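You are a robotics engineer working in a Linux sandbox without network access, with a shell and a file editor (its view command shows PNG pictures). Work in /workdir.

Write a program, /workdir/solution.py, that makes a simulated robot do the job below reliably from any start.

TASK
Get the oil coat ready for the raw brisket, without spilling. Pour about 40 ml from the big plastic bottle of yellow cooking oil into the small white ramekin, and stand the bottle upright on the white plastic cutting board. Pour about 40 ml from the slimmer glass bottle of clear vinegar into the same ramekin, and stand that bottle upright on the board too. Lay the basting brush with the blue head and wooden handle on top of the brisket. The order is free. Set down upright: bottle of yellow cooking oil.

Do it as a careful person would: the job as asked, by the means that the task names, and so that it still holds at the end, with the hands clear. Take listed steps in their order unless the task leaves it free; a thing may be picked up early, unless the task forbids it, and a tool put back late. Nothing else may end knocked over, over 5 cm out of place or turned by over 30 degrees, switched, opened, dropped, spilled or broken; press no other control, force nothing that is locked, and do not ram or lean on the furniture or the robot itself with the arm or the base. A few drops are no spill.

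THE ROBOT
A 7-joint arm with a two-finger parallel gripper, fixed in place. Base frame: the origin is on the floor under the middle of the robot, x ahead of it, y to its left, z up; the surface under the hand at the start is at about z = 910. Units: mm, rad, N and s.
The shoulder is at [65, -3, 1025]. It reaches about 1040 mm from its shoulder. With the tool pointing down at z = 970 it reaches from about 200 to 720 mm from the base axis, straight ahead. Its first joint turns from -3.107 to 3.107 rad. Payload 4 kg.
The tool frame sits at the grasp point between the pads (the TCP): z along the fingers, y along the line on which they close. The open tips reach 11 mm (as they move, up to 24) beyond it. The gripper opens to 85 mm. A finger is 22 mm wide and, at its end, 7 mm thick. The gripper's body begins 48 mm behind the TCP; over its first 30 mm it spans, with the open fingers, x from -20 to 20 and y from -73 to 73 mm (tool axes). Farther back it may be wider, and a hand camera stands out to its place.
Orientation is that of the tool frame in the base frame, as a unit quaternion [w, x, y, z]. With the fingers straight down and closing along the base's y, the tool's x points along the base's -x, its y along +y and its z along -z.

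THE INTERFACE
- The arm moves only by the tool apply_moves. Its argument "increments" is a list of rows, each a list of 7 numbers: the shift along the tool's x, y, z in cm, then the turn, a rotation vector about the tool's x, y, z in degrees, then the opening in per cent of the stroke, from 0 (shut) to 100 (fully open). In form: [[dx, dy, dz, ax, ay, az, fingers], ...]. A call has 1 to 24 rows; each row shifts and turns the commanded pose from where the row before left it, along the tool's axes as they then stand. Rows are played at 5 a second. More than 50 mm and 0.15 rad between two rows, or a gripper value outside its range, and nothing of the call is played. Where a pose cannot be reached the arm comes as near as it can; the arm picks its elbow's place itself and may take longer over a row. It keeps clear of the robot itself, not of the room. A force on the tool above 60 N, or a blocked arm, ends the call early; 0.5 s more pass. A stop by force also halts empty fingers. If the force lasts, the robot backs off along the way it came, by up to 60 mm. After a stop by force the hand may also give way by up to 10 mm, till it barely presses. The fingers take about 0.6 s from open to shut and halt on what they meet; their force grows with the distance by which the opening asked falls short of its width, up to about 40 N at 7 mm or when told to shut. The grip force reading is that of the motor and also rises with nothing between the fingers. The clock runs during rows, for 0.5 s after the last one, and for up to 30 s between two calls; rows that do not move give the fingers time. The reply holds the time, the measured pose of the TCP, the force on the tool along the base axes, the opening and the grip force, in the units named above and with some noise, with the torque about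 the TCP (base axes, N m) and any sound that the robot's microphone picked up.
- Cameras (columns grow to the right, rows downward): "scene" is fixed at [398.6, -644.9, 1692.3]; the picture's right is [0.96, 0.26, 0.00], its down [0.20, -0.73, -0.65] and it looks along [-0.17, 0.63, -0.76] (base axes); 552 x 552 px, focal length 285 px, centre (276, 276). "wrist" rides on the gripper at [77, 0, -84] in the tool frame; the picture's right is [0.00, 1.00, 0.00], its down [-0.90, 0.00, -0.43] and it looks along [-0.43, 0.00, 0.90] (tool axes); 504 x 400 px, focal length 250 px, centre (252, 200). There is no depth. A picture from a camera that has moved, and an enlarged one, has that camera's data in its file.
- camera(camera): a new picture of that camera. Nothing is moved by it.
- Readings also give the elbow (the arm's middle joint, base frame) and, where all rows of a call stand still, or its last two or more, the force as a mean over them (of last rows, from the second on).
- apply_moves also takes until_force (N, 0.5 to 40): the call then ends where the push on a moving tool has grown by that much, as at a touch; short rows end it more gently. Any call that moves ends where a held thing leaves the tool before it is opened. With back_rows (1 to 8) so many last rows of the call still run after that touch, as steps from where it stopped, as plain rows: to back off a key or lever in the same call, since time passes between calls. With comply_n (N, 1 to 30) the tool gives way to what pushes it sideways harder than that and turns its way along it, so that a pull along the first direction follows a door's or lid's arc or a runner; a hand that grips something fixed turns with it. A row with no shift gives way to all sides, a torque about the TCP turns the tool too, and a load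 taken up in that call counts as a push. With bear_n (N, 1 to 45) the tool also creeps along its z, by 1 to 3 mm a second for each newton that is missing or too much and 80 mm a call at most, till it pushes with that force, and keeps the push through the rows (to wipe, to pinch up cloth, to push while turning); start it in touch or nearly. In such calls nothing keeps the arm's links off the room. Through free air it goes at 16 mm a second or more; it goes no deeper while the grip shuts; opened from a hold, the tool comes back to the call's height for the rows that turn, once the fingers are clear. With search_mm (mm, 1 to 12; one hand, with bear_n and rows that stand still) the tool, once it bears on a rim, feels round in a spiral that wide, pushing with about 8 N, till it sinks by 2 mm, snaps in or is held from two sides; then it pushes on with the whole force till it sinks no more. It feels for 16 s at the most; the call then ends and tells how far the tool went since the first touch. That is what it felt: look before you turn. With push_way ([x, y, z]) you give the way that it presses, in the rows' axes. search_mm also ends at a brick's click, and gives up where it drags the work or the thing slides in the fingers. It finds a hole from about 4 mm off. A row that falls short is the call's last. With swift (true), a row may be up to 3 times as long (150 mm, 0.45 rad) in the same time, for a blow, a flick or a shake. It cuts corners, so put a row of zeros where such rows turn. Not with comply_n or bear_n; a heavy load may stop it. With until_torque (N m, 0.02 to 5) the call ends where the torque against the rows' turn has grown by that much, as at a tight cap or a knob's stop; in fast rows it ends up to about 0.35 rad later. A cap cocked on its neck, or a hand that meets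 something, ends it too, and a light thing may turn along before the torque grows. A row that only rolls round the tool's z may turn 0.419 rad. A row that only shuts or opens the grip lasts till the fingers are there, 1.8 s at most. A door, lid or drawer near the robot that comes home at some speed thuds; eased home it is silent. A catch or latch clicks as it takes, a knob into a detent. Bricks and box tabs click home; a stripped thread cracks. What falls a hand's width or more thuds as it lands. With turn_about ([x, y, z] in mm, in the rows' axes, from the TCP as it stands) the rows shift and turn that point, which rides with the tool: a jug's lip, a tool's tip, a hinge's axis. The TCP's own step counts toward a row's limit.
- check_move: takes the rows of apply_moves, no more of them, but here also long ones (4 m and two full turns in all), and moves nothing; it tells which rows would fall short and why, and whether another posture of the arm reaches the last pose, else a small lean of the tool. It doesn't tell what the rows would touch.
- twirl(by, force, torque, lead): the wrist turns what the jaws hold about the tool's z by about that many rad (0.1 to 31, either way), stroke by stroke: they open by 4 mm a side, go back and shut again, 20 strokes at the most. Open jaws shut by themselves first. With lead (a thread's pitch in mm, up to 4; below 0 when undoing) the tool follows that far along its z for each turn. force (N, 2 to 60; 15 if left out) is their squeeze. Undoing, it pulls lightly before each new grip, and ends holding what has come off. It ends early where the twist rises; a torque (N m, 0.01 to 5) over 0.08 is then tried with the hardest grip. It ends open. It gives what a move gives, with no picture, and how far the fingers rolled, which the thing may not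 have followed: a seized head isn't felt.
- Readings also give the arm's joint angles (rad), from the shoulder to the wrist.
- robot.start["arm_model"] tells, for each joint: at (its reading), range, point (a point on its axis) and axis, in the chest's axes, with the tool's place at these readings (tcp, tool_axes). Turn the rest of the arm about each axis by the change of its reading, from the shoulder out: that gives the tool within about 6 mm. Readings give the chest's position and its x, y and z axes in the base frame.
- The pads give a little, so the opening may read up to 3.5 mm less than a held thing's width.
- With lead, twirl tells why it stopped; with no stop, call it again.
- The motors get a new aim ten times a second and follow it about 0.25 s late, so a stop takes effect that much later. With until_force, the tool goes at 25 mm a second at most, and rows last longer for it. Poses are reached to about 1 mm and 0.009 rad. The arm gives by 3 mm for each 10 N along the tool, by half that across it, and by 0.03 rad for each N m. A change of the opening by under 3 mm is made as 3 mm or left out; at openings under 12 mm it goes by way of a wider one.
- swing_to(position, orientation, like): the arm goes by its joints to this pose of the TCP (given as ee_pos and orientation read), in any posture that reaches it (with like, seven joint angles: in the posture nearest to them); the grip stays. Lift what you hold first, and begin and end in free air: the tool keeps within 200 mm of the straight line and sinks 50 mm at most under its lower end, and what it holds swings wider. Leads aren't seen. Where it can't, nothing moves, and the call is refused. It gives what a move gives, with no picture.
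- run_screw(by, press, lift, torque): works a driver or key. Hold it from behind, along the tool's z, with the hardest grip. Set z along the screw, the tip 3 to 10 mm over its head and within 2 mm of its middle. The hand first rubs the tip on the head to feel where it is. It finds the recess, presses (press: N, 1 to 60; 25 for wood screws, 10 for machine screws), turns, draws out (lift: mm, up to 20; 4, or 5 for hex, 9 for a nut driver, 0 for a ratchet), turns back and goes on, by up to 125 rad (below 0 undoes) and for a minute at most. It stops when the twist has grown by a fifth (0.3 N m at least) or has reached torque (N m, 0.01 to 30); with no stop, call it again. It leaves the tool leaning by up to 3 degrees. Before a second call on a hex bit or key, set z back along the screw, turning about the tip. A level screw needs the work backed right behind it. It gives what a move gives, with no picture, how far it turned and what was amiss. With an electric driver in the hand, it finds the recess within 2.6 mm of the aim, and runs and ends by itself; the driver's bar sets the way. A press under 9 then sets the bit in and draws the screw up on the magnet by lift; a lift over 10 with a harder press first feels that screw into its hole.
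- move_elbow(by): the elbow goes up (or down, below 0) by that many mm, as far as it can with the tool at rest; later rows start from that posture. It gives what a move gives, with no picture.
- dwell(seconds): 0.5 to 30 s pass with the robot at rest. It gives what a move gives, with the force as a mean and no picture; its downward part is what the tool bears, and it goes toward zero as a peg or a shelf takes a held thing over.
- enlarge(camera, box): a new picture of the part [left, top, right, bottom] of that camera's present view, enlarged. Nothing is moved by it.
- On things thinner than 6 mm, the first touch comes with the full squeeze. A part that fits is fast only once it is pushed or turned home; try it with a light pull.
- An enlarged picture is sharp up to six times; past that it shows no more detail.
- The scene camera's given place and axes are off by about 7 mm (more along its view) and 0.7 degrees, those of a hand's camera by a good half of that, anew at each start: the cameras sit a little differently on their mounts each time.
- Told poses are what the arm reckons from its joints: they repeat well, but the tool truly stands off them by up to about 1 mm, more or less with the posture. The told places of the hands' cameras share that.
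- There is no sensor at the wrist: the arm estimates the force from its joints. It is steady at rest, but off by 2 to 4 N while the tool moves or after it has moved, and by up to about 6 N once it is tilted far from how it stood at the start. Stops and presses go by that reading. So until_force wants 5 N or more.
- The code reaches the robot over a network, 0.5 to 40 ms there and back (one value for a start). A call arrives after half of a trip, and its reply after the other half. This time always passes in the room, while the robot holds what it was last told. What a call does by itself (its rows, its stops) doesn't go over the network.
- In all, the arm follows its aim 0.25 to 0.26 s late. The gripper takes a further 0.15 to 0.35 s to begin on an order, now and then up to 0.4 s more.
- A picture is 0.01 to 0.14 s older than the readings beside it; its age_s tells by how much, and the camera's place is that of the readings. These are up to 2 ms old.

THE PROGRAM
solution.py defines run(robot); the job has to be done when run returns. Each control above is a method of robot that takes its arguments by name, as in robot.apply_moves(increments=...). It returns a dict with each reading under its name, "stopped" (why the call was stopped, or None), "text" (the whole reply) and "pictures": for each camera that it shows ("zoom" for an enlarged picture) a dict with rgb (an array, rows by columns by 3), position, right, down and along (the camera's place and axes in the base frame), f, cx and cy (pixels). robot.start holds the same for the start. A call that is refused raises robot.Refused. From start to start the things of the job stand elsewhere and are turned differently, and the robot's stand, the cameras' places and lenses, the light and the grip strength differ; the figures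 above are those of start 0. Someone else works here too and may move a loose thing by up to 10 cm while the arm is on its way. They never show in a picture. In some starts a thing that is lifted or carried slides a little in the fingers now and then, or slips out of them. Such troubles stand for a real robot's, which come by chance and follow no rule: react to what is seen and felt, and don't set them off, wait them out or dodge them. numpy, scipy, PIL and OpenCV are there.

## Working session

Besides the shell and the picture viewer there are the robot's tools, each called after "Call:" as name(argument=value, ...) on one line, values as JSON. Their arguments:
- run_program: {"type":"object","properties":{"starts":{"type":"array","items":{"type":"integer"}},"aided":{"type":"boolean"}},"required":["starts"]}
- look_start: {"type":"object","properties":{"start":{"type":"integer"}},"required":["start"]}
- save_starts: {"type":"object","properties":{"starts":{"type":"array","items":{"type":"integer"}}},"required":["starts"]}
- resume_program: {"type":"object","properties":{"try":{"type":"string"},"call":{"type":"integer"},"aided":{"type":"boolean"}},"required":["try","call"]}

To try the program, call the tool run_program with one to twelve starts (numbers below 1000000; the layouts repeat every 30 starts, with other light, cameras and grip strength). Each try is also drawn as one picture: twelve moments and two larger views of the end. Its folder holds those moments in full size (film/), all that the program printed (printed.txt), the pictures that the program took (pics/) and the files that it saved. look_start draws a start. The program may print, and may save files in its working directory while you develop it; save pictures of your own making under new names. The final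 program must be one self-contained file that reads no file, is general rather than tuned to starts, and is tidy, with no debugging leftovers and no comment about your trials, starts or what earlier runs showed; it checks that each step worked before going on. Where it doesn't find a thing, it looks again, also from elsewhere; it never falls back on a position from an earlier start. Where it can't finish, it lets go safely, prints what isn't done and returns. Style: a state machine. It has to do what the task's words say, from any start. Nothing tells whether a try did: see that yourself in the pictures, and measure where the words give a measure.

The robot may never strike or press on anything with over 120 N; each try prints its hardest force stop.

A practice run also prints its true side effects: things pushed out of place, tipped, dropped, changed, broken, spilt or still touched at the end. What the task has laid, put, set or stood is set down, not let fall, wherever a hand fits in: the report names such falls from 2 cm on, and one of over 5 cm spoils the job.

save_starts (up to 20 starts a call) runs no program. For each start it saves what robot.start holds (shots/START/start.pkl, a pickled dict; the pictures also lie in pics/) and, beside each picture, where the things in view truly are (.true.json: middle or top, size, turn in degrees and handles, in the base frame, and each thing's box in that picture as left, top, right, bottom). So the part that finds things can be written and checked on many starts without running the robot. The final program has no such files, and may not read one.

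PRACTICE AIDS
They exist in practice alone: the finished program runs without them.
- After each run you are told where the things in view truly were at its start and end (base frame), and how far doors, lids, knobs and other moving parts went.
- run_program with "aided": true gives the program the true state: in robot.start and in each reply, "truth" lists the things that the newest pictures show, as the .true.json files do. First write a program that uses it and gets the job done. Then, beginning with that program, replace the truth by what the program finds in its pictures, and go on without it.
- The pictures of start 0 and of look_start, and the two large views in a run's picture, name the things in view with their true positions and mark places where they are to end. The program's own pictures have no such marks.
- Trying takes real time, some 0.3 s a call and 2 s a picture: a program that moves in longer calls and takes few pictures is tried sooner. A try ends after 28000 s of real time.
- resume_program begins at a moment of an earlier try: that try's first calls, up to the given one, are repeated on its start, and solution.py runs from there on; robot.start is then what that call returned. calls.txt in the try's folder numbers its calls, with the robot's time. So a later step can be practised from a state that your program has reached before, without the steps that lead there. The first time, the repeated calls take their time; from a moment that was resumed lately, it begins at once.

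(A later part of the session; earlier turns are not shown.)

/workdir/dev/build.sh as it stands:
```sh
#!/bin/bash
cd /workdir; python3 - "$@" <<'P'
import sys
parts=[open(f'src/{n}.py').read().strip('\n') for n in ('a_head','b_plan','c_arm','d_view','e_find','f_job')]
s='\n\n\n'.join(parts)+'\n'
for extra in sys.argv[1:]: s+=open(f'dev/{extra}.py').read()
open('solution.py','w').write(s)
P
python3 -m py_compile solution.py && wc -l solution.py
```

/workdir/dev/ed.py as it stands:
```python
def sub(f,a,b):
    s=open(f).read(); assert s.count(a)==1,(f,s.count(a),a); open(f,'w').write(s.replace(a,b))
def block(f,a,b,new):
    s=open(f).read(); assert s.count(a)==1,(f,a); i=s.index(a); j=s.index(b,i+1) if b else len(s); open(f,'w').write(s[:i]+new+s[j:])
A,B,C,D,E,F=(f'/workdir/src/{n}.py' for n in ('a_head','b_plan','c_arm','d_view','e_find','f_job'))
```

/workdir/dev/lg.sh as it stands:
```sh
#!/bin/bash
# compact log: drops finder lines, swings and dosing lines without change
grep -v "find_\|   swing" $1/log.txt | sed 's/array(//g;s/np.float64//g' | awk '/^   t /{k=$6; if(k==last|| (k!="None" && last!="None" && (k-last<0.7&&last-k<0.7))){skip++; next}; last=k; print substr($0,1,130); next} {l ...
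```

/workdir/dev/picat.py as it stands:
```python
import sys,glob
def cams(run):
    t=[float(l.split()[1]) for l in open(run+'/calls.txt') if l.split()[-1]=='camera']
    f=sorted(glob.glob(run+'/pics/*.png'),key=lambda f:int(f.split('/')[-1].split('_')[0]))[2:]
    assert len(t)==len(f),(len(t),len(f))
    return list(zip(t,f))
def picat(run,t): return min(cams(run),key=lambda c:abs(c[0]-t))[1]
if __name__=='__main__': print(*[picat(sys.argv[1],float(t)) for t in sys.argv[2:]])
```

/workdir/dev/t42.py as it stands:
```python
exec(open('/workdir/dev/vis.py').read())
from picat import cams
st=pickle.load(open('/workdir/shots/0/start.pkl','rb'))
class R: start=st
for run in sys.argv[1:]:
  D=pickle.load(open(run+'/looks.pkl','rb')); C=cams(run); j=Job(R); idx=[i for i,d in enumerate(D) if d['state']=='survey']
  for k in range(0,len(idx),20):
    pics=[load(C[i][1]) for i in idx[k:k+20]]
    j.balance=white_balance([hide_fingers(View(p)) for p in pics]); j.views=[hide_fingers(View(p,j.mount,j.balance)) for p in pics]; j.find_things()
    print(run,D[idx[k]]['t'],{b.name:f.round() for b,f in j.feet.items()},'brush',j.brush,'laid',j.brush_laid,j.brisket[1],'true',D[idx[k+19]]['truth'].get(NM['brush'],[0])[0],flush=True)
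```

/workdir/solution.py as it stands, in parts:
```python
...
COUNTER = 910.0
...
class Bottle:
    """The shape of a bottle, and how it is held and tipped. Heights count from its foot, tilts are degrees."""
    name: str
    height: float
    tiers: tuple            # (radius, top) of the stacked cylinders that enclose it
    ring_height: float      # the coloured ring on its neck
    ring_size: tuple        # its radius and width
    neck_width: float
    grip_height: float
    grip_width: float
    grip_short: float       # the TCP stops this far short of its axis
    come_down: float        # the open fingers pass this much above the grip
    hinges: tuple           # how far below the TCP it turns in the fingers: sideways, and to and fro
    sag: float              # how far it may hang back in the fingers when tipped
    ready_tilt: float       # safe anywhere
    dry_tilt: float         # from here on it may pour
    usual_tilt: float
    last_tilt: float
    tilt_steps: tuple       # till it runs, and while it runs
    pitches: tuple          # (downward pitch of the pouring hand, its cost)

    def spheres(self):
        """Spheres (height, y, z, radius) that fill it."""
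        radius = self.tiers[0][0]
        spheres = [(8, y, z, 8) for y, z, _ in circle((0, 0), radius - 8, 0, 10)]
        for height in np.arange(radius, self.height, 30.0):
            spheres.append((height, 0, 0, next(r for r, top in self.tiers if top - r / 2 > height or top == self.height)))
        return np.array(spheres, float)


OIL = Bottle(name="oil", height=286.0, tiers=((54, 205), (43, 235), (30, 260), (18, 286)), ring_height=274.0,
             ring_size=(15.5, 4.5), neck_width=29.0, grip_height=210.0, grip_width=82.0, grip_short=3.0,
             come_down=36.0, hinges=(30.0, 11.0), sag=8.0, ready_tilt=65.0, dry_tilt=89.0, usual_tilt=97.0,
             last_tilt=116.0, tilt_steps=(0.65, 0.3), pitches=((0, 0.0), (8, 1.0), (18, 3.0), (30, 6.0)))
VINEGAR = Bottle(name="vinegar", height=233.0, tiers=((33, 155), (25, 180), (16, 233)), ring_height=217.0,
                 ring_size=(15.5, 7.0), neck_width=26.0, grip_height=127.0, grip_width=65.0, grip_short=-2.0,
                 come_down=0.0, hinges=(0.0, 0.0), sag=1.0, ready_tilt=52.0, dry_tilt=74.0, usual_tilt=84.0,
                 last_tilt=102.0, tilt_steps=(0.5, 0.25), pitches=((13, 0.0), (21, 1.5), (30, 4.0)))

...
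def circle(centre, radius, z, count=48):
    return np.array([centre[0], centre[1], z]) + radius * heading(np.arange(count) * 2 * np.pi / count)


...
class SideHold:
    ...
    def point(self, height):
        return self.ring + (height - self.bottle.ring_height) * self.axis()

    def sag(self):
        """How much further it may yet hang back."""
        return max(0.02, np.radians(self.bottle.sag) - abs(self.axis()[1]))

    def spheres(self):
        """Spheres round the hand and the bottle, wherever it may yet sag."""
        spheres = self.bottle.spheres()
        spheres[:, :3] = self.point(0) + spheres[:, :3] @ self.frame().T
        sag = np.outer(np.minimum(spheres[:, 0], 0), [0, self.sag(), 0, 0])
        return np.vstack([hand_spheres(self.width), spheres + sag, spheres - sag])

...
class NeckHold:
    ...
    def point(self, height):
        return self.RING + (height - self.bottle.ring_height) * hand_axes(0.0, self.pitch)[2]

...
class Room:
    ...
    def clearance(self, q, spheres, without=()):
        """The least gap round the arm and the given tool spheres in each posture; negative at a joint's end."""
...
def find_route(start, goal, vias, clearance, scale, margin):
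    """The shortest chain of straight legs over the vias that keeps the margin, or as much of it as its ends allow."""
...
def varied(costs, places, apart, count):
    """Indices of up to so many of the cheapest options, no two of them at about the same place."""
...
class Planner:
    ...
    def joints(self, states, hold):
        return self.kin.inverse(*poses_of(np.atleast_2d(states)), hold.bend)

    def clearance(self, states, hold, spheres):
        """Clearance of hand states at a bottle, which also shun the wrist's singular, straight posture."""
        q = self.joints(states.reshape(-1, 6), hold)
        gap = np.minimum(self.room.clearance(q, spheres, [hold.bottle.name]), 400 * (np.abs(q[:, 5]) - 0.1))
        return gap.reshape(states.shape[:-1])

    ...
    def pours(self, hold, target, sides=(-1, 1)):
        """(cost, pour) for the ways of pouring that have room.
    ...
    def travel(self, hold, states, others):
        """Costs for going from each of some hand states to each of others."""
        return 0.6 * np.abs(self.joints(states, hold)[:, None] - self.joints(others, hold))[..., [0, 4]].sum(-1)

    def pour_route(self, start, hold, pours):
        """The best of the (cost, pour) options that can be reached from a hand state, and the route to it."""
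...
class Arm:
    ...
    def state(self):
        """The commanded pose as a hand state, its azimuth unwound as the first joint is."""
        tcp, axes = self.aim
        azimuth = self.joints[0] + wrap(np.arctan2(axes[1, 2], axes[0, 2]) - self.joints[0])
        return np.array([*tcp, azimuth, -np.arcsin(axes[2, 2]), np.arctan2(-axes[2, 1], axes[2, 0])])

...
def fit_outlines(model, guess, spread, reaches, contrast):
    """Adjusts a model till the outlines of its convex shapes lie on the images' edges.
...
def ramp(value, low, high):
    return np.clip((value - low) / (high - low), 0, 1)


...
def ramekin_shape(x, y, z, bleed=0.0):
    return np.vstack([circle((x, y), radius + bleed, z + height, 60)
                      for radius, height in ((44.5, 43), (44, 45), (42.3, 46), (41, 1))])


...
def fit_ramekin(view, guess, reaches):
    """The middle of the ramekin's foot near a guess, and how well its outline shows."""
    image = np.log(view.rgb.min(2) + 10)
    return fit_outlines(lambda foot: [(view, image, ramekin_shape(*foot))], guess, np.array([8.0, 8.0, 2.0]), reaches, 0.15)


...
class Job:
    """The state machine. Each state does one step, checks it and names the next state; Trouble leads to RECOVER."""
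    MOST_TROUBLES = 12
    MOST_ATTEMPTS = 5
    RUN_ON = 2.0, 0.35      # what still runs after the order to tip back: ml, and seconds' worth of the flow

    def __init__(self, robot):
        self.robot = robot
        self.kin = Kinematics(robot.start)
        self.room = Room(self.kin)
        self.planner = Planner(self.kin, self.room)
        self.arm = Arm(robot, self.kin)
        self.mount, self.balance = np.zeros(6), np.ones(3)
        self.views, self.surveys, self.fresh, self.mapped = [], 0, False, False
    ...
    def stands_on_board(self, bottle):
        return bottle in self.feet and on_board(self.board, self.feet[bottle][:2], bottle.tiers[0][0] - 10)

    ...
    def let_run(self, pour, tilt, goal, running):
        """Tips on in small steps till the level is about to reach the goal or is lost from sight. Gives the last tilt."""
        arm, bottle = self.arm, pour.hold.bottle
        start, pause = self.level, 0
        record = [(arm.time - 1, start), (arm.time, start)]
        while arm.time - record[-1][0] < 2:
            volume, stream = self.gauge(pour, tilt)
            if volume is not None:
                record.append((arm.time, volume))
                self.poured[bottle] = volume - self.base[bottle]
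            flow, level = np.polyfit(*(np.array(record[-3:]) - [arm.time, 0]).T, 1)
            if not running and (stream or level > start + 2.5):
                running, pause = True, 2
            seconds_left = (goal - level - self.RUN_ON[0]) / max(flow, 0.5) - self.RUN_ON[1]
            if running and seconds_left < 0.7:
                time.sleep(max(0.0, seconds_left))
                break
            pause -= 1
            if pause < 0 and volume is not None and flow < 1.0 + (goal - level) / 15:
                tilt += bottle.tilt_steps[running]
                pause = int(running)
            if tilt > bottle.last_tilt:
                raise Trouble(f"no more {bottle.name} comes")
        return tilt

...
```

```bash
cd /workdir; python3 - <<'P'
import sys; sys.path.insert(0,'dev')
from ed import *
sub(A,"""    pitches: tuple          # (downward""","""    run_on: tuple           # what still comes after the order to tip back: ml, and seconds' worth of the flow
    pitches: tuple          # (downward""")
sub(A,"""last_tilt=116.0, tilt_steps=(0.65, 0.3), pitches=((0, 0.0), (8, 1.0), (18, 3.0), (30, 6.0)))""","""last_tilt=116.0, tilt_steps=(0.65, 0.3), run_on=(2.5, 0.35),
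             pitches=((0, 0.0), (8, 1.0), (18, 3.0), (30, 6.0)))""")
sub(A,"""last_tilt=102.0, tilt_steps=(0.5, 0.25), pitches=((13, 0.0), (21, 1.5), (30, 4.0)))""","""last_tilt=102.0, tilt_steps=(0.5, 0.25), run_on=(0.0, 0.25),
                 pitches=((13, 0.0), (21, 1.5), (30, 4.0)))""")
sub(F,"""    RUN_ON = 2.0, 0.35      # what still runs after the order to tip back: ml, and seconds' worth of the flow
""","")
sub(F,"(goal - level - self.RUN_ON[0]) / max(flow, 0.5) - self.RUN_ON[1]","(goal - level - bottle.run_on[0]) / max(flow, 0.5) - bottle.run_on[1]")
P
dev/build.sh; python3 - <<'P'
import ast,re
s=open('/workdir/solution.py').read(); t=ast.parse(s)
names=set()
for n in ast.walk(t):
    if isinstance(n,(ast.FunctionDef,ast.ClassDef)): names.add(n.name)
    if isinstance(n,ast.Name) and isinstance(n.ctx,ast.Store): names.add(n.id)
    if isinstance(n,ast.Attribute) and isinstance(n.ctx,ast.Store): names.add(n.attr)
    if isinstance(n,ast.alias): names.add(n.asname or n.name)
    if isinstance(n,ast.arg): names.add(n.arg)
print([n for n in names if len(re.findall(r'\b'+n+r'\b',s))<2])
# locals that are stored but never loaded
for f in ast.walk(t):
    if isinstance(f,ast.FunctionDef):
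        st={n.id for n in ast.walk(f) if isinstance(n,ast.Name) and isinstance(n.ctx,ast.Store)}|{a.arg for a in f.args.args}
        ld={n.id for n in ast.walk(f) if isinstance(n,ast.Name) and isinstance(n.ctx,ast.Load)}
        u=st-ld-{'_','self'}
        if u: print(f.name,u)
print(max(map(len,s.splitlines())), sum(len(l)>120 for l in s.splitlines()))
print(re.findall(r'.*(?:open\(|truth|pickle|print\().*',s))
P
for s in 309 353 351; do dev/lg.sh runs/031_start$s 120 | grep "^   t \|^==" | sed -n '/== pour/,/== stand/p' | head -36; echo; done
```

```text
1829 solution.py
[]
map_clutter {'votes'}
131 18
['                print(f"{state.name}: {trouble}")', '                print(f"poured {self.poured[bottle]:.0f} ml of {bottle.name}")', '            print(f"FINISH: {trouble}")', '        print("Not done: " + "; ".join(work) if work else "The job is done.")']
== pour 95.4 cpu 40
   t 122.7 tilt 96.5 ml 11.29 peak 0.57 gap 82.1 like 0.88/0.87 ram [-0.8 -2.2  1.7] 0.99
   t 123.5 tilt 96.5 ml 16.74 peak 0.85 gap 82.1 like 0.88/0.87 ram [-0.8 -2.2  1.8] 0.97
   t 124.3 tilt 96.5 ml 20.61 peak 0.9 gap 82.1 like 0.88/0.86 ram [-0.8 -2.2  1.8] 1.0
   t 125.2 tilt 96.5 ml 22.78 peak 0.9 gap 82.1 like 0.88/0.87 ram [-0.8 -2.3  1.8] 0.99
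   t 126.0 tilt 96.5 ml 25.25 peak 0.85 gap 82.1 like 0.88/0.87 ram [-0.8 -2.2  1.7] 0.99
   t 126.8 tilt 96.5 ml 28.6 peak 0.81 gap 82.1 like 0.88/0.87 ram [-0.8 -2.2  1.7] 1.0
   t 127.7 tilt 96.5 ml 31.13 peak 0.89 gap 82.1 like 0.88/0.87 ram [-0.8 -2.3  1.8] 1.0
   t 128.5 tilt 96.5 ml 33.59 peak 0.94 gap 82.1 like 0.88/0.86 ram [-0.8 -2.1  1.7] 1.0
   t 129.4 tilt 96.5 ml 34.66 peak 0.86 gap 82.1 like 0.88/0.86 ram [-0.8 -2.2  1.7] 1.0
   t 130.2 tilt 96.5 ml 38.39 peak 0.86 gap 82.1 like 0.88/0.86 ram [-0.8 -2.2  1.8] 1.0
   t 133.3 tilt 91.58 ml 41.7 peak 1.0 gap 82.1 like 0.88/0.86 ram [-0.6 -2.1  1.7] 1.0
== stand 137.8 cpu 45
== pour 174.1 cpu 47
   t 185.4 tilt 73.68 ml 41.88 peak 0.98 gap 65.2 like 0.74/0.71 ram [-1.3 -1.   1.8] 1.0
   t 199.7 tilt 80.18 ml 40.23 peak 1.0 gap 65.2 like 0.69/0.60 ram [-1.1 -1.3  2. ] 1.0
   t 200.5 tilt 80.92 ml 41.69 peak 1.0 gap 65.2 like 0.68/0.59 ram [-1.3 -1.2  2.1] 1.0
   t 202.2 tilt 82.16 ml 47.04 peak 1.0 gap 65.2 like 0.67/0.56 ram [-1.2 -1.3  2.1] 1.0
   t 203.4 tilt 82.07 ml 52.93 peak 1.0 gap 65.2 like 0.64/0.53 ram [-1.1 -1.4  2.2] 1.0
   t 204.2 tilt 82.07 ml 61.03 peak 1.0 gap 65.2 like 0.66/0.56 ram [-1.1 -1.4  2.2] 1.0
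   t 205.1 tilt 82.07 ml 62.62 peak 0.96 gap 65.2 like 0.66/0.55 ram [-1.1 -1.4  2.2] 1.0
   t 205.9 tilt 82.07 ml 63.7 peak 0.98 gap 65.2 like 0.67/0.56 ram [-1.1 -1.4  2.2] 1.0
   t 206.7 tilt 82.07 ml 67.93 peak 0.97 gap 65.2 like 0.68/0.58 ram [-1.1 -1.4  2.2] 1.0
   t 208.4 tilt 82.07 ml 71.31 peak 0.99 gap 65.2 like 0.68/0.58 ram [-1.1 -1.4  2.2] 1.0
   t 210.1 tilt 82.07 ml 73.19 peak 0.98 gap 65.2 like 0.68/0.58 ram [-1.1 -1.3  2.1] 1.0
   t 212.6 tilt 82.75 ml 77.73 peak 0.99 gap 65.2 like 0.67/0.57 ram [-1.3 -1.4  2.2] 1.0
   t 216.2 tilt 77.93 ml 79.79 peak 0.92 gap 65.2 like 0.67/0.57 ram [-1.1 -1.4  1.9] 1.0
== stand 220.7 cpu 52

== pour 93.7 cpu 42
   t 125.5 tilt 94.82 ml 22.74 peak 0.59 gap 80.9 like 0.84/0.80 ram [-0.1 -0.8 -0.6] 0.99
   t 126.3 tilt 94.82 ml 24.22 peak 0.55 gap 80.9 like 0.84/0.81 ram [-0.1 -0.9 -0.7] 1.0
   t 129.7 tilt 90.24 ml 31.88 peak 0.99 gap 80.9 like 0.85/0.81 ram [-0.1 -0.4  0. ] 1.0
   t 133.0 tilt 93.72 ml 27.68 peak 0.69 gap 80.9 like 0.86/0.84 ram [ 0.1 -0.4 -0.4] 1.0
   t 133.9 tilt 93.72 ml 32.99 peak 0.99 gap 80.9 like 0.86/0.83 ram [ 0.1 -0.5 -0.4] 1.0
   t 137.2 tilt 94.56 ml 30.8 peak 0.72 gap 80.9 like 0.85/0.83 ram [-0.2 -0.6 -0.6] 1.0
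   t 138.0 tilt 94.56 ml 32.66 peak 0.8 gap 80.9 like 0.84/0.82 ram [-0.2 -0.6 -0.6] 1.0
   t 139.7 tilt 94.74 ml 33.62 peak 0.63 gap 80.9 like 0.85/0.83 ram [-0.1 -0.4 -0.6] 1.0
   t 140.5 tilt 94.74 ml 34.61 peak 0.59 gap 80.9 like 0.84/0.81 ram [-0.1 -0.4 -0.5] 0.99
   t 141.4 tilt 95.38 ml 38.03 peak 0.76 gap 80.9 like 0.84/0.80 ram [-0.  -0.6 -0.6] 0.99
   t 144.5 tilt 90.16 ml 44.77 peak 0.99 gap 80.9 like 0.83/0.80 ram [-0.1 -0.1 -0.3] 1.0
== stand 148.8 cpu 47
== pour 186.8 cpu 52
   t 197.8 tilt 74.01 ml 43.8 peak 0.99 gap 64.1 like 0.91/0.91 ram [-2.3 -3.2  4.3] 1.0
   t 206.2 tilt 76.69 ml 44.7 peak 0.99 gap 64.1 like 0.91/0.91 ram [-2.5 -3.7  4.2] 1.0
   t 212.9 tilt 80.98 ml 45.75 peak 0.99 gap 64.1 like 0.91/0.91 ram [-2.5 -4.3  4.2] 1.0
   t 220.6 tilt 84.19 ml 47.42 peak 0.99 gap 64.1 like 0.92/0.91 ram [-2.3 -4.7  4.1] 1.0
   t 222.2 tilt 84.94 ml 51.14 peak 0.99 gap 64.1 like 0.92/0.92 ram [-2.2 -4.6  4.2] 1.0
   t 223.0 tilt 84.94 ml 53.56 peak 0.99 gap 64.1 like 0.92/0.92 ram [-2.2 -4.7  4.2] 1.0
   t 223.9 tilt 84.94 ml 56.59 peak 0.99 gap 64.1 like 0.92/0.91 ram [-2.3 -4.7  4.2] 1.0
   t 224.7 tilt 84.94 ml 58.76 peak 0.98 gap 64.1 like 0.92/0.91 ram [-2.2 -4.7  4.2] 1.0
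   t 225.6 tilt 84.94 ml 60.04 peak 0.97 gap 64.1 like 0.92/0.91 ram [-2.2 -4.6  4.1] 1.0
   t 226.4 tilt 84.94 ml 62.09 peak 0.95 gap 64.1 like 0.92/0.92 ram [-2.3 -4.7  4.1] 1.0
   t 228.9 tilt 85.54 ml 68.02 peak 0.93 gap 64.1 like 0.92/0.92 ram [-2.3 -5.   4. ] 1.0
   t 229.8 tilt 85.54 ml 69.61 peak 0.84 gap 64.1 like 0.92/0.91 ram [-2.3 -5.   3.9] 1.0
   t 231.5 tilt 85.72 ml 73.25 peak 0.87 gap 64.1 like 0.92/0.92 ram [-2.4 -4.9  4.1] 1.0
   t 232.3 tilt 85.79 ml 74.34 peak 0.89 gap 64.1 like 0.92/0.91 ram [-2.4 -4.9  4.1] 1.0
   t 233.1 tilt 85.79 ml 79.36 peak 0.88 gap 64.1 like 0.92/0.92 ram [-2.4 -4.9  4.1] 1.0
   t 236.7 tilt 80.89 ml 81.3 peak 0.9 gap 64.1 like 0.92/0.91 ram [-2.3 -4.4  4.4] 1.0
== stand 241.2 cpu 57

== pour 94.5 cpu 39
   t 122.3 tilt 95.19 ml 12.82 peak 0.33 gap 82.8 like 0.76/0.72 ram [ 0.9 -3.9  3.2] 0.98
   t 123.1 tilt 95.35 ml 22.09 peak 0.67 gap 82.8 like 0.75/0.71 ram [ 0.9 -3.8  3.1] 1.0
   t 123.9 tilt 95.35 ml 25.38 peak 0.68 gap 82.8 like 0.76/0.72 ram [ 0.8 -3.7  3. ] 0.98
   t 124.8 tilt 95.35 ml 30.3 peak 0.73 gap 82.8 like 0.76/0.73 ram [ 0.9 -3.8  3.1] 0.99
   t 125.5 tilt 95.35 ml 33.51 peak 0.74 gap 82.8 like 0.77/0.73 ram [ 0.8 -3.7  3.1] 1.0
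   t 129.1 tilt 90.17 ml 42.33 peak 0.99 gap 82.8 like 0.76/0.72 ram [ 0.8 -3.4  3.3] 0.98
== stand 133.6 cpu 43
== pour 174.9 cpu 45
   t 189.4 tilt 73.89 ml 40.16 peak 0.95 gap 64.8 like 0.89/0.86 ram [-1.8  3.1  3.1] 1.0
   t 203.4 tilt 80.36 ml 39.42 peak 0.98 gap 64.8 like 0.87/0.84 ram [-1.6  2.8  2.9] 1.0
   t 205.8 tilt 81.85 ml 38.35 peak 0.97 gap 64.8 like 0.87/0.82 ram [-2.   3.   3.1] 1.0
   t 206.8 tilt 82.57 ml 46.41 peak 0.99 gap 64.8 like 0.88/0.83 ram [-2.3  3.2  3.3] 0.98
   t 207.6 tilt 82.57 ml 47.48 peak 1.0 gap 64.8 like 0.87/0.82 ram [-2.2  3.1  3.3] 0.97
   t 208.4 tilt 82.57 ml 50.59 peak 1.0 gap 64.8 like 0.87/0.82 ram [-2.2  3.   3.2] 0.98
   t 209.2 tilt 82.57 ml 51.95 peak 0.99 gap 64.8 like 0.87/0.82 ram [-2.2  3.   3.1] 0.97
   t 210.1 tilt 82.57 ml 55.95 peak 1.0 gap 64.8 like 0.87/0.82 ram [-2.2  3.1  3.2] 0.98
   t 210.9 tilt 82.57 ml 57.2 peak 1.0 gap 64.8 like 0.87/0.82 ram [-2.2  3.   3.2] 0.97
   t 211.7 tilt 82.57 ml 59.63 peak 1.0 gap 64.8 like 0.87/0.82 ram [-2.2  3.   3.2] 0.97
   t 212.5 tilt 82.97 ml 57.68 peak 0.99 gap 64.8 like 0.88/0.82 ram [-2.2  3.   3.2] 0.98
   t 213.4 tilt 82.97 ml 60.61 peak 1.0 gap 64.8 like 0.87/0.81 ram [-2.   3.   3.1] 0.98
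   t 214.2 tilt 82.97 ml 63.6 peak 1.0 gap 64.8 like 0.87/0.82 ram [-2.  3.  3.] 0.98
   t 215.0 tilt 82.97 ml 62.72 peak 1.0 gap 64.8 like 0.87/0.82 ram [-2.1  3.   3.1] 0.98
   t 215.8 tilt 83.64 ml 71.14 peak 1.0 gap 64.8 like 0.87/0.82 ram [-2.4  3.2  3.4] 0.98
   t 216.6 tilt 83.64 ml 70.25 peak 1.0 gap 64.8 like 0.87/0.81 ram [-2.2  3.1  3.1] 0.97
   t 217.4 tilt 83.58 ml 75.44 peak 0.99 gap 64.8 like 0.87/0.81 ram [-2.4  3.2  3.4] 0.98
   t 221.5 tilt 78.56 ml 76.55 peak 0.89 gap 64.8 like 0.87/0.82 ram [-1.9  3.3  3.1] 0.98
== stand 225.9 cpu 49
```

View /workdir/runs/031_start342/film.png

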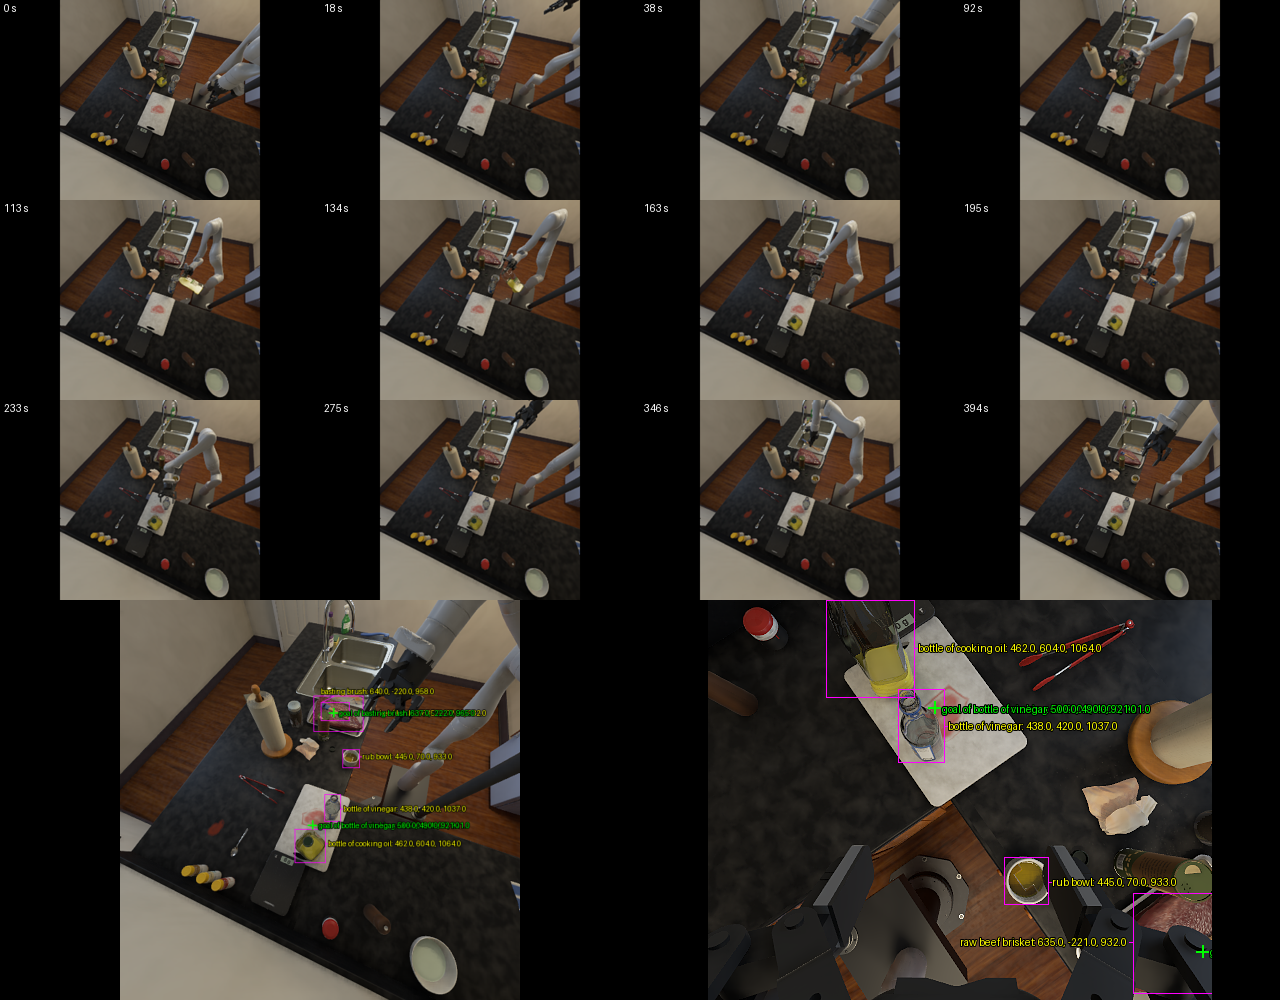

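```bash
cd /workdir; cp solution.py dev/before_wrap.py; awk 'length>120{print FILENAME":"FNR": "$0}' src/*.py
```

```text
src/a_head.py:60:             spheres.append((height, 0, 0, next(r for r, top in self.tiers if top - r / 2 > height or top == self.height)))
src/b_plan.py:27:         q[:, 3] = np.arccos(np.clip((span ** 2 - self.upper ** 2 - self.fore ** 2) / (2 * self.upper * self.fore), -1, 1))
src/b_plan.py:271:         """Hand states for the bottle's tilts. The TCP stays put, except to keep the foot and the wrist off the counter."""
src/b_plan.py:276:         hang = (bottle.tiers[0][0] + bottle.grip_height * hold.sag()) * np.sin(np.radians(tilts_deg)) - axes[1:, 2] @ hold.point(0)
src/b_plan.py:335:             vias[:, :4] += self.random.normal(0, 1, (count, 4)) * [90, 90, 0, 0.45] * self.random.uniform(0, 1.4, (count, 1))
src/b_plan.py:337:             route = find_route(start, goal, np.vstack([vias, corners]), lambda states: self.clearance(states, hold, spheres),
src/b_plan.py:376:             for index in varied(self.travel(hold, start, entries)[0] + [cost for cost, _ in pours], entries[:, 3:], 0.4, 5):
src/b_plan.py:408:         """The best of the (cost, foot) spots at which a level hand has room round the bottle, and the route to over it."""
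src/c_arm.py:95:             reply = self.robot.swing_to(position=tcp[0].tolist(), orientation=orientation.tolist(), like=joints.tolist())
src/e_find.py:57:     return ramp(red - green, 8, 20) * ramp(red - green - 2.5 * (green - blue), -5, 5) * ramp(green / (red + 1), 0.25, 0.35)
src/e_find.py:101:             peaks.append((scores.max(), *(self.corner + self.cell * np.array(np.unravel_index(scores.argmax(), self.shape))), yaw))
src/e_find.py:229:     parts, _ = ndimage.label(ndimage.binary_opening(ndimage.binary_closing(scores > 0.5 * score, iterations=4), iterations=4))
src/e_find.py:280:             points = np.vstack([circle((x, y), radius + 4, z, 12) for x, y, radius, top in tiers for z in (COUNTER, top)])
src/e_find.py:376:     return fit_outlines(lambda foot: [(view, image, ramekin_shape(*foot))], guess, np.array([8.0, 8.0, 2.0]), reaches, 0.15)
src/f_job.py:99:         work += [f"stand the {bottle.name} on the board" for bottle in (OIL, VINEGAR) if not self.stands_on_board(bottle)]
src/f_job.py:294:         pour, route = self.planner.pour_route(self.arm.state(), self.hold, self.planner.pours(self.hold, self.ramekin, sides))
src/f_job.py:361:         """Tips on in small steps till the level is about to reach the goal or is lost from sight. Gives the last tilt."""
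src/f_job.py:403:         """(cost, foot) of places on the board; best near its ends, off the brush, and leaving room for what is to pour."""
```

```bash
cd /workdir; python3 - <<'P'
import sys; sys.path.insert(0,'dev')
from ed import *
sub(A,"""            spheres.append((height, 0, 0, next(r for r, top in self.tiers if top - r / 2 > height or top == self.height)))
""","""            size = next(r for r, top in self.tiers if top - r / 2 > height or top == self.height)
            spheres.append((height, 0, 0, size))
""")
sub(B,"""        q[:, 3] = np.arccos(np.clip((span ** 2 - self.upper ** 2 - self.fore ** 2) / (2 * self.upper * self.fore), -1, 1))
""","""        cosine = (span ** 2 - self.upper ** 2 - self.fore ** 2) / (2 * self.upper * self.fore)
        q[:, 3] = np.arccos(np.clip(cosine, -1, 1))
""")
sub(B,"The TCP stays put, except to keep the foot and the wrist off the counter.","The TCP stays put, except to keep foot and wrist off the counter.")
sub(B,"""        hang = (bottle.tiers[0][0] + bottle.grip_height * hold.sag()) * np.sin(np.radians(tilts_deg)) - axes[1:, 2] @ hold.point(0)
""","""        girth = bottle.tiers[0][0] + bottle.grip_height * hold.sag()
        hang = girth * np.sin(np.radians(tilts_deg)) - axes[1:, 2] @ hold.point(0)
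""")
sub(B,"""            vias[:, :4] += self.random.normal(0, 1, (count, 4)) * [90, 90, 0, 0.45] * self.random.uniform(0, 1.4, (count, 1))
""","""            scatter = self.random.normal(0, 1, (count, 4)) * [90, 90, 0, 0.45]
            vias[:, :4] += scatter * self.random.uniform(0, 1.4, (count, 1))
""")
sub(B,"""            route = find_route(start, goal, np.vstack([vias, corners]), lambda states: self.clearance(states, hold, spheres),
                               self.STATE_SCALE, margin)
""","""            route = find_route(start, goal, np.vstack([vias, corners]),
                               lambda states: self.clearance(states, hold, spheres), self.STATE_SCALE, margin)
""")
sub(B,"""            for index in varied(self.travel(hold, start, entries)[0] + [cost for cost, _ in pours], entries[:, 3:], 0.4, 5):
""","""            costs = self.travel(hold, start, entries)[0] + [cost for cost, _ in pours]
            for index in varied(costs, entries[:, 3:], 0.4, 5):
""")
sub(B,"The best of the (cost, foot) spots at which a level hand has room round the bottle, and the route to over it.","The best of the (cost, foot) spots with room for a level hand round the bottle, and the route to over it.")
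sub(C,"""            reply = self.robot.swing_to(position=tcp[0].tolist(), orientation=orientation.tolist(), like=joints.tolist())
""","""            reply = self.robot.swing_to(position=tcp[0].tolist(), orientation=orientation.tolist(),
                                        like=joints.tolist())
""")
sub(E,"""    return ramp(red - green, 8, 20) * ramp(red - green - 2.5 * (green - blue), -5, 5) * ramp(green / (red + 1), 0.25, 0.35)
""","""    reddish = ramp(red - green, 8, 20) * ramp(red - green - 2.5 * (green - blue), -5, 5)
    return reddish * ramp(green / (red + 1), 0.25, 0.35)
""")
sub(E,"""            peaks.append((scores.max(), *(self.corner + self.cell * np.array(np.unravel_index(scores.argmax(), self.shape))), yaw))
""","""            place = self.corner + self.cell * np.array(np.unravel_index(scores.argmax(), self.shape))
            peaks.append((scores.max(), *place, yaw))
""")
sub(E,"""    parts, _ = ndimage.label(ndimage.binary_opening(ndimage.binary_closing(scores > 0.5 * score, iterations=4), iterations=4))
""","""    meaty = ndimage.binary_closing(scores > 0.5 * score, iterations=4)
    parts, _ = ndimage.label(ndimage.binary_opening(meaty, iterations=4))
""")
sub(E,"""            points = np.vstack([circle((x, y), radius + 4, z, 12) for x, y, radius, top in tiers for z in (COUNTER, top)])
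""","""            points = np.vstack([circle((x, y), radius + 4, z, 12)
                                for x, y, radius, top in tiers for z in (COUNTER, top)])
""")
sub(E,"""    image = np.log(view.rgb.min(2) + 10)
    return fit_outlines(lambda foot: [(view, image, ramekin_shape(*foot))], guess, np.array([8.0, 8.0, 2.0]), reaches, 0.15)
""","""    image, spread = np.log(view.rgb.min(2) + 10), np.array([8.0, 8.0, 2.0])
    return fit_outlines(lambda foot: [(view, image, ramekin_shape(*foot))], guess, spread, reaches, 0.15)
""")
sub(F,"""        work += [f"stand the {bottle.name} on the board" for bottle in (OIL, VINEGAR) if not self.stands_on_board(bottle)]
""","""        work += [f"stand the {bottle.name} on the board"
                 for bottle in (OIL, VINEGAR) if not self.stands_on_board(bottle)]
""")
sub(F,"""        pour, route = self.planner.pour_route(self.arm.state(), self.hold, self.planner.pours(self.hold, self.ramekin, sides))
""","""        pours = self.planner.pours(self.hold, self.ramekin, sides)
        pour, route = self.planner.pour_route(self.arm.state(), self.hold, pours)
""")
sub(F,"Tips on in small steps till the level is about to reach the goal or is lost from sight. Gives the last tilt.","Tips on in small steps till the level nears the goal or is lost from sight. Gives the last tilt.")
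sub(F,"(cost, foot) of places on the board; best near its ends, off the brush, and leaving room for what is to pour.","(cost, foot) of places on the board; best near its ends, off the brush, and leaving room for later pours.")
P
dev/build.sh; awk 'length>120' solution.py | wc -l; python3 dev/plantest.py 0 2 14 2>&1 | tail -12 | cut -c1-200; python3 dev/t42.py runs/031_start342 2>&1 | tail -4 | cut -c1-250; grep -n '#' solution.py | cut -c1-150
```

```text
1841 solution.py
0
0 | oil sw1 az75 g34 P(70 p0 h100 g14 z329) S446,543 | vin sw1 az95 g35 P(75 p13 h100 g26 z210) S333,426 | br2/2 tilt0 q3 0.93 c0.6  6
2 | VIN45 sw1 az70 g45 S399,362 z53 | oil sw2 az-40 g24 P(-90 p0 h100 g21 z254) S400,596 | vin sw1 az-45 g67 P(-75 p13 h100 g34 z170) S467,362 | br2/3 tilt6 q3 0.41 c0.9  10
14 | VIN45 sw1 az-40 g48 S467,553 z82 | oil sw1 az-50 g15 P(-40 p0 h100 g21 z280) S354,384 | vin sw1 az-10 g59 P(-35 p13 h100 g34 z408) S467,617 | br2/2 tilt0 q3 0.72 c0.6  8
runs/031_start342 4.5 {'vinegar': array([445., 220., 910.]), 'oil': array([574., 160., 910.])} brush (array([650.  , 300.  ,   1.54]), np.float64(910.0)) laid False 953.0 true [650. 300. 916.]
runs/031_start342 268.1 {'vinegar': array([440., 418., 921.]), 'oil': array([465., 606., 921.])} brush (array([638.  , 264.  ,   1.54]), np.float64(910.0)) laid False 953.0 true [635. 261. 922.]
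runs/031_start342 360.6 {'vinegar': array([438., 418., 921.]), 'oil': array([464., 608., 921.])} brush (array([ 642.52, -218.63,    6.  ]), np.float64(953.0)) laid True 953.0 true [ 640. -220.  958.]
21:BACK_OFF = 95.0             # of the TCP from a bottle before it closes in
22:TIP_REACH = 23.0            # of nearly shut fingers beyond the TCP
28:BRUSH_HEAD, BRUSH_HANDLE = np.array([54, 32, 74]), np.array([150, 14, -29])     # length, width, place along the brush
37:    tiers: tuple            # (radius, top) of the stacked cylinders that enclose it
38:    ring_height: float      # the coloured ring on its neck
39:    ring_size: tuple        # its radius and width
43:    grip_short: float       # the TCP stops this far short of its axis
44:    come_down: float        # the open fingers pass this much above the grip
45:    hinges: tuple           # how far below the TCP it turns in the fingers: sideways, and to and fro
46:    sag: float              # how far it may hang back in the fingers when tipped
47:    ready_tilt: float       # safe anywhere
48:    dry_tilt: float         # from here on it may pour
51:    tilt_steps: tuple       # till it runs, and while it runs
52:    run_on: tuple           # what still comes after the order to tip back: ml, and seconds' worth of the flow
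53:    pitches: tuple          # (downward pitch of the pouring hand, its cost)
81:# ---------------------------------------------------------------- geometry
133:# ---------------------------------------------------------------- the robot's shape and the room
205:        self.ring = np.array([bottle.ring_height - bottle.grip_height, 0.0, bottle.grip_short])     # in the tool frame
206:        self.bias = np.zeros(3)     # how far off the camera saw the ring while the bottle still stood
207:        self.view = None            # the picture in which the ring was last placed
208:        self.alike = 1.0            # how like that one a later picture was in which the ring could not be placed
250:    RING = np.array([-4.0, 0.0, 13.0])      # in the tool frame
251:    SLANTS = (45, 1), (58, 1), (25, -1)     # pitch in degrees, and the wrist's bend
334:# ---------------------------------------------------------------- planning
388:    THROW = 10.0            # how far the stream lands beyond the lip
390:    target: np.ndarray      # the ramekin's middle
394:    height: float           # of the TCP over the counter
430:    EASY = 4.0              # the cost up to which a grip or a pour has ample room
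609:# ---------------------------------------------------------------- moving
722:# ---------------------------------------------------------------- pictures
831:# ---------------------------------------------------------------- finding things
1145:# ---------------------------------------------------------------- close looks
1254:# ---------------------------------------------------------------- the job
1318:    # ------------------------------------------------------------ helpers
1356:    # ------------------------------------------------------------ looking round and choosing
1463:    # ------------------------------------------------------------ the bottles
1724:    # ------------------------------------------------------------ the brush
1801:    # ------------------------------------------------------------ when something goes wrong
```

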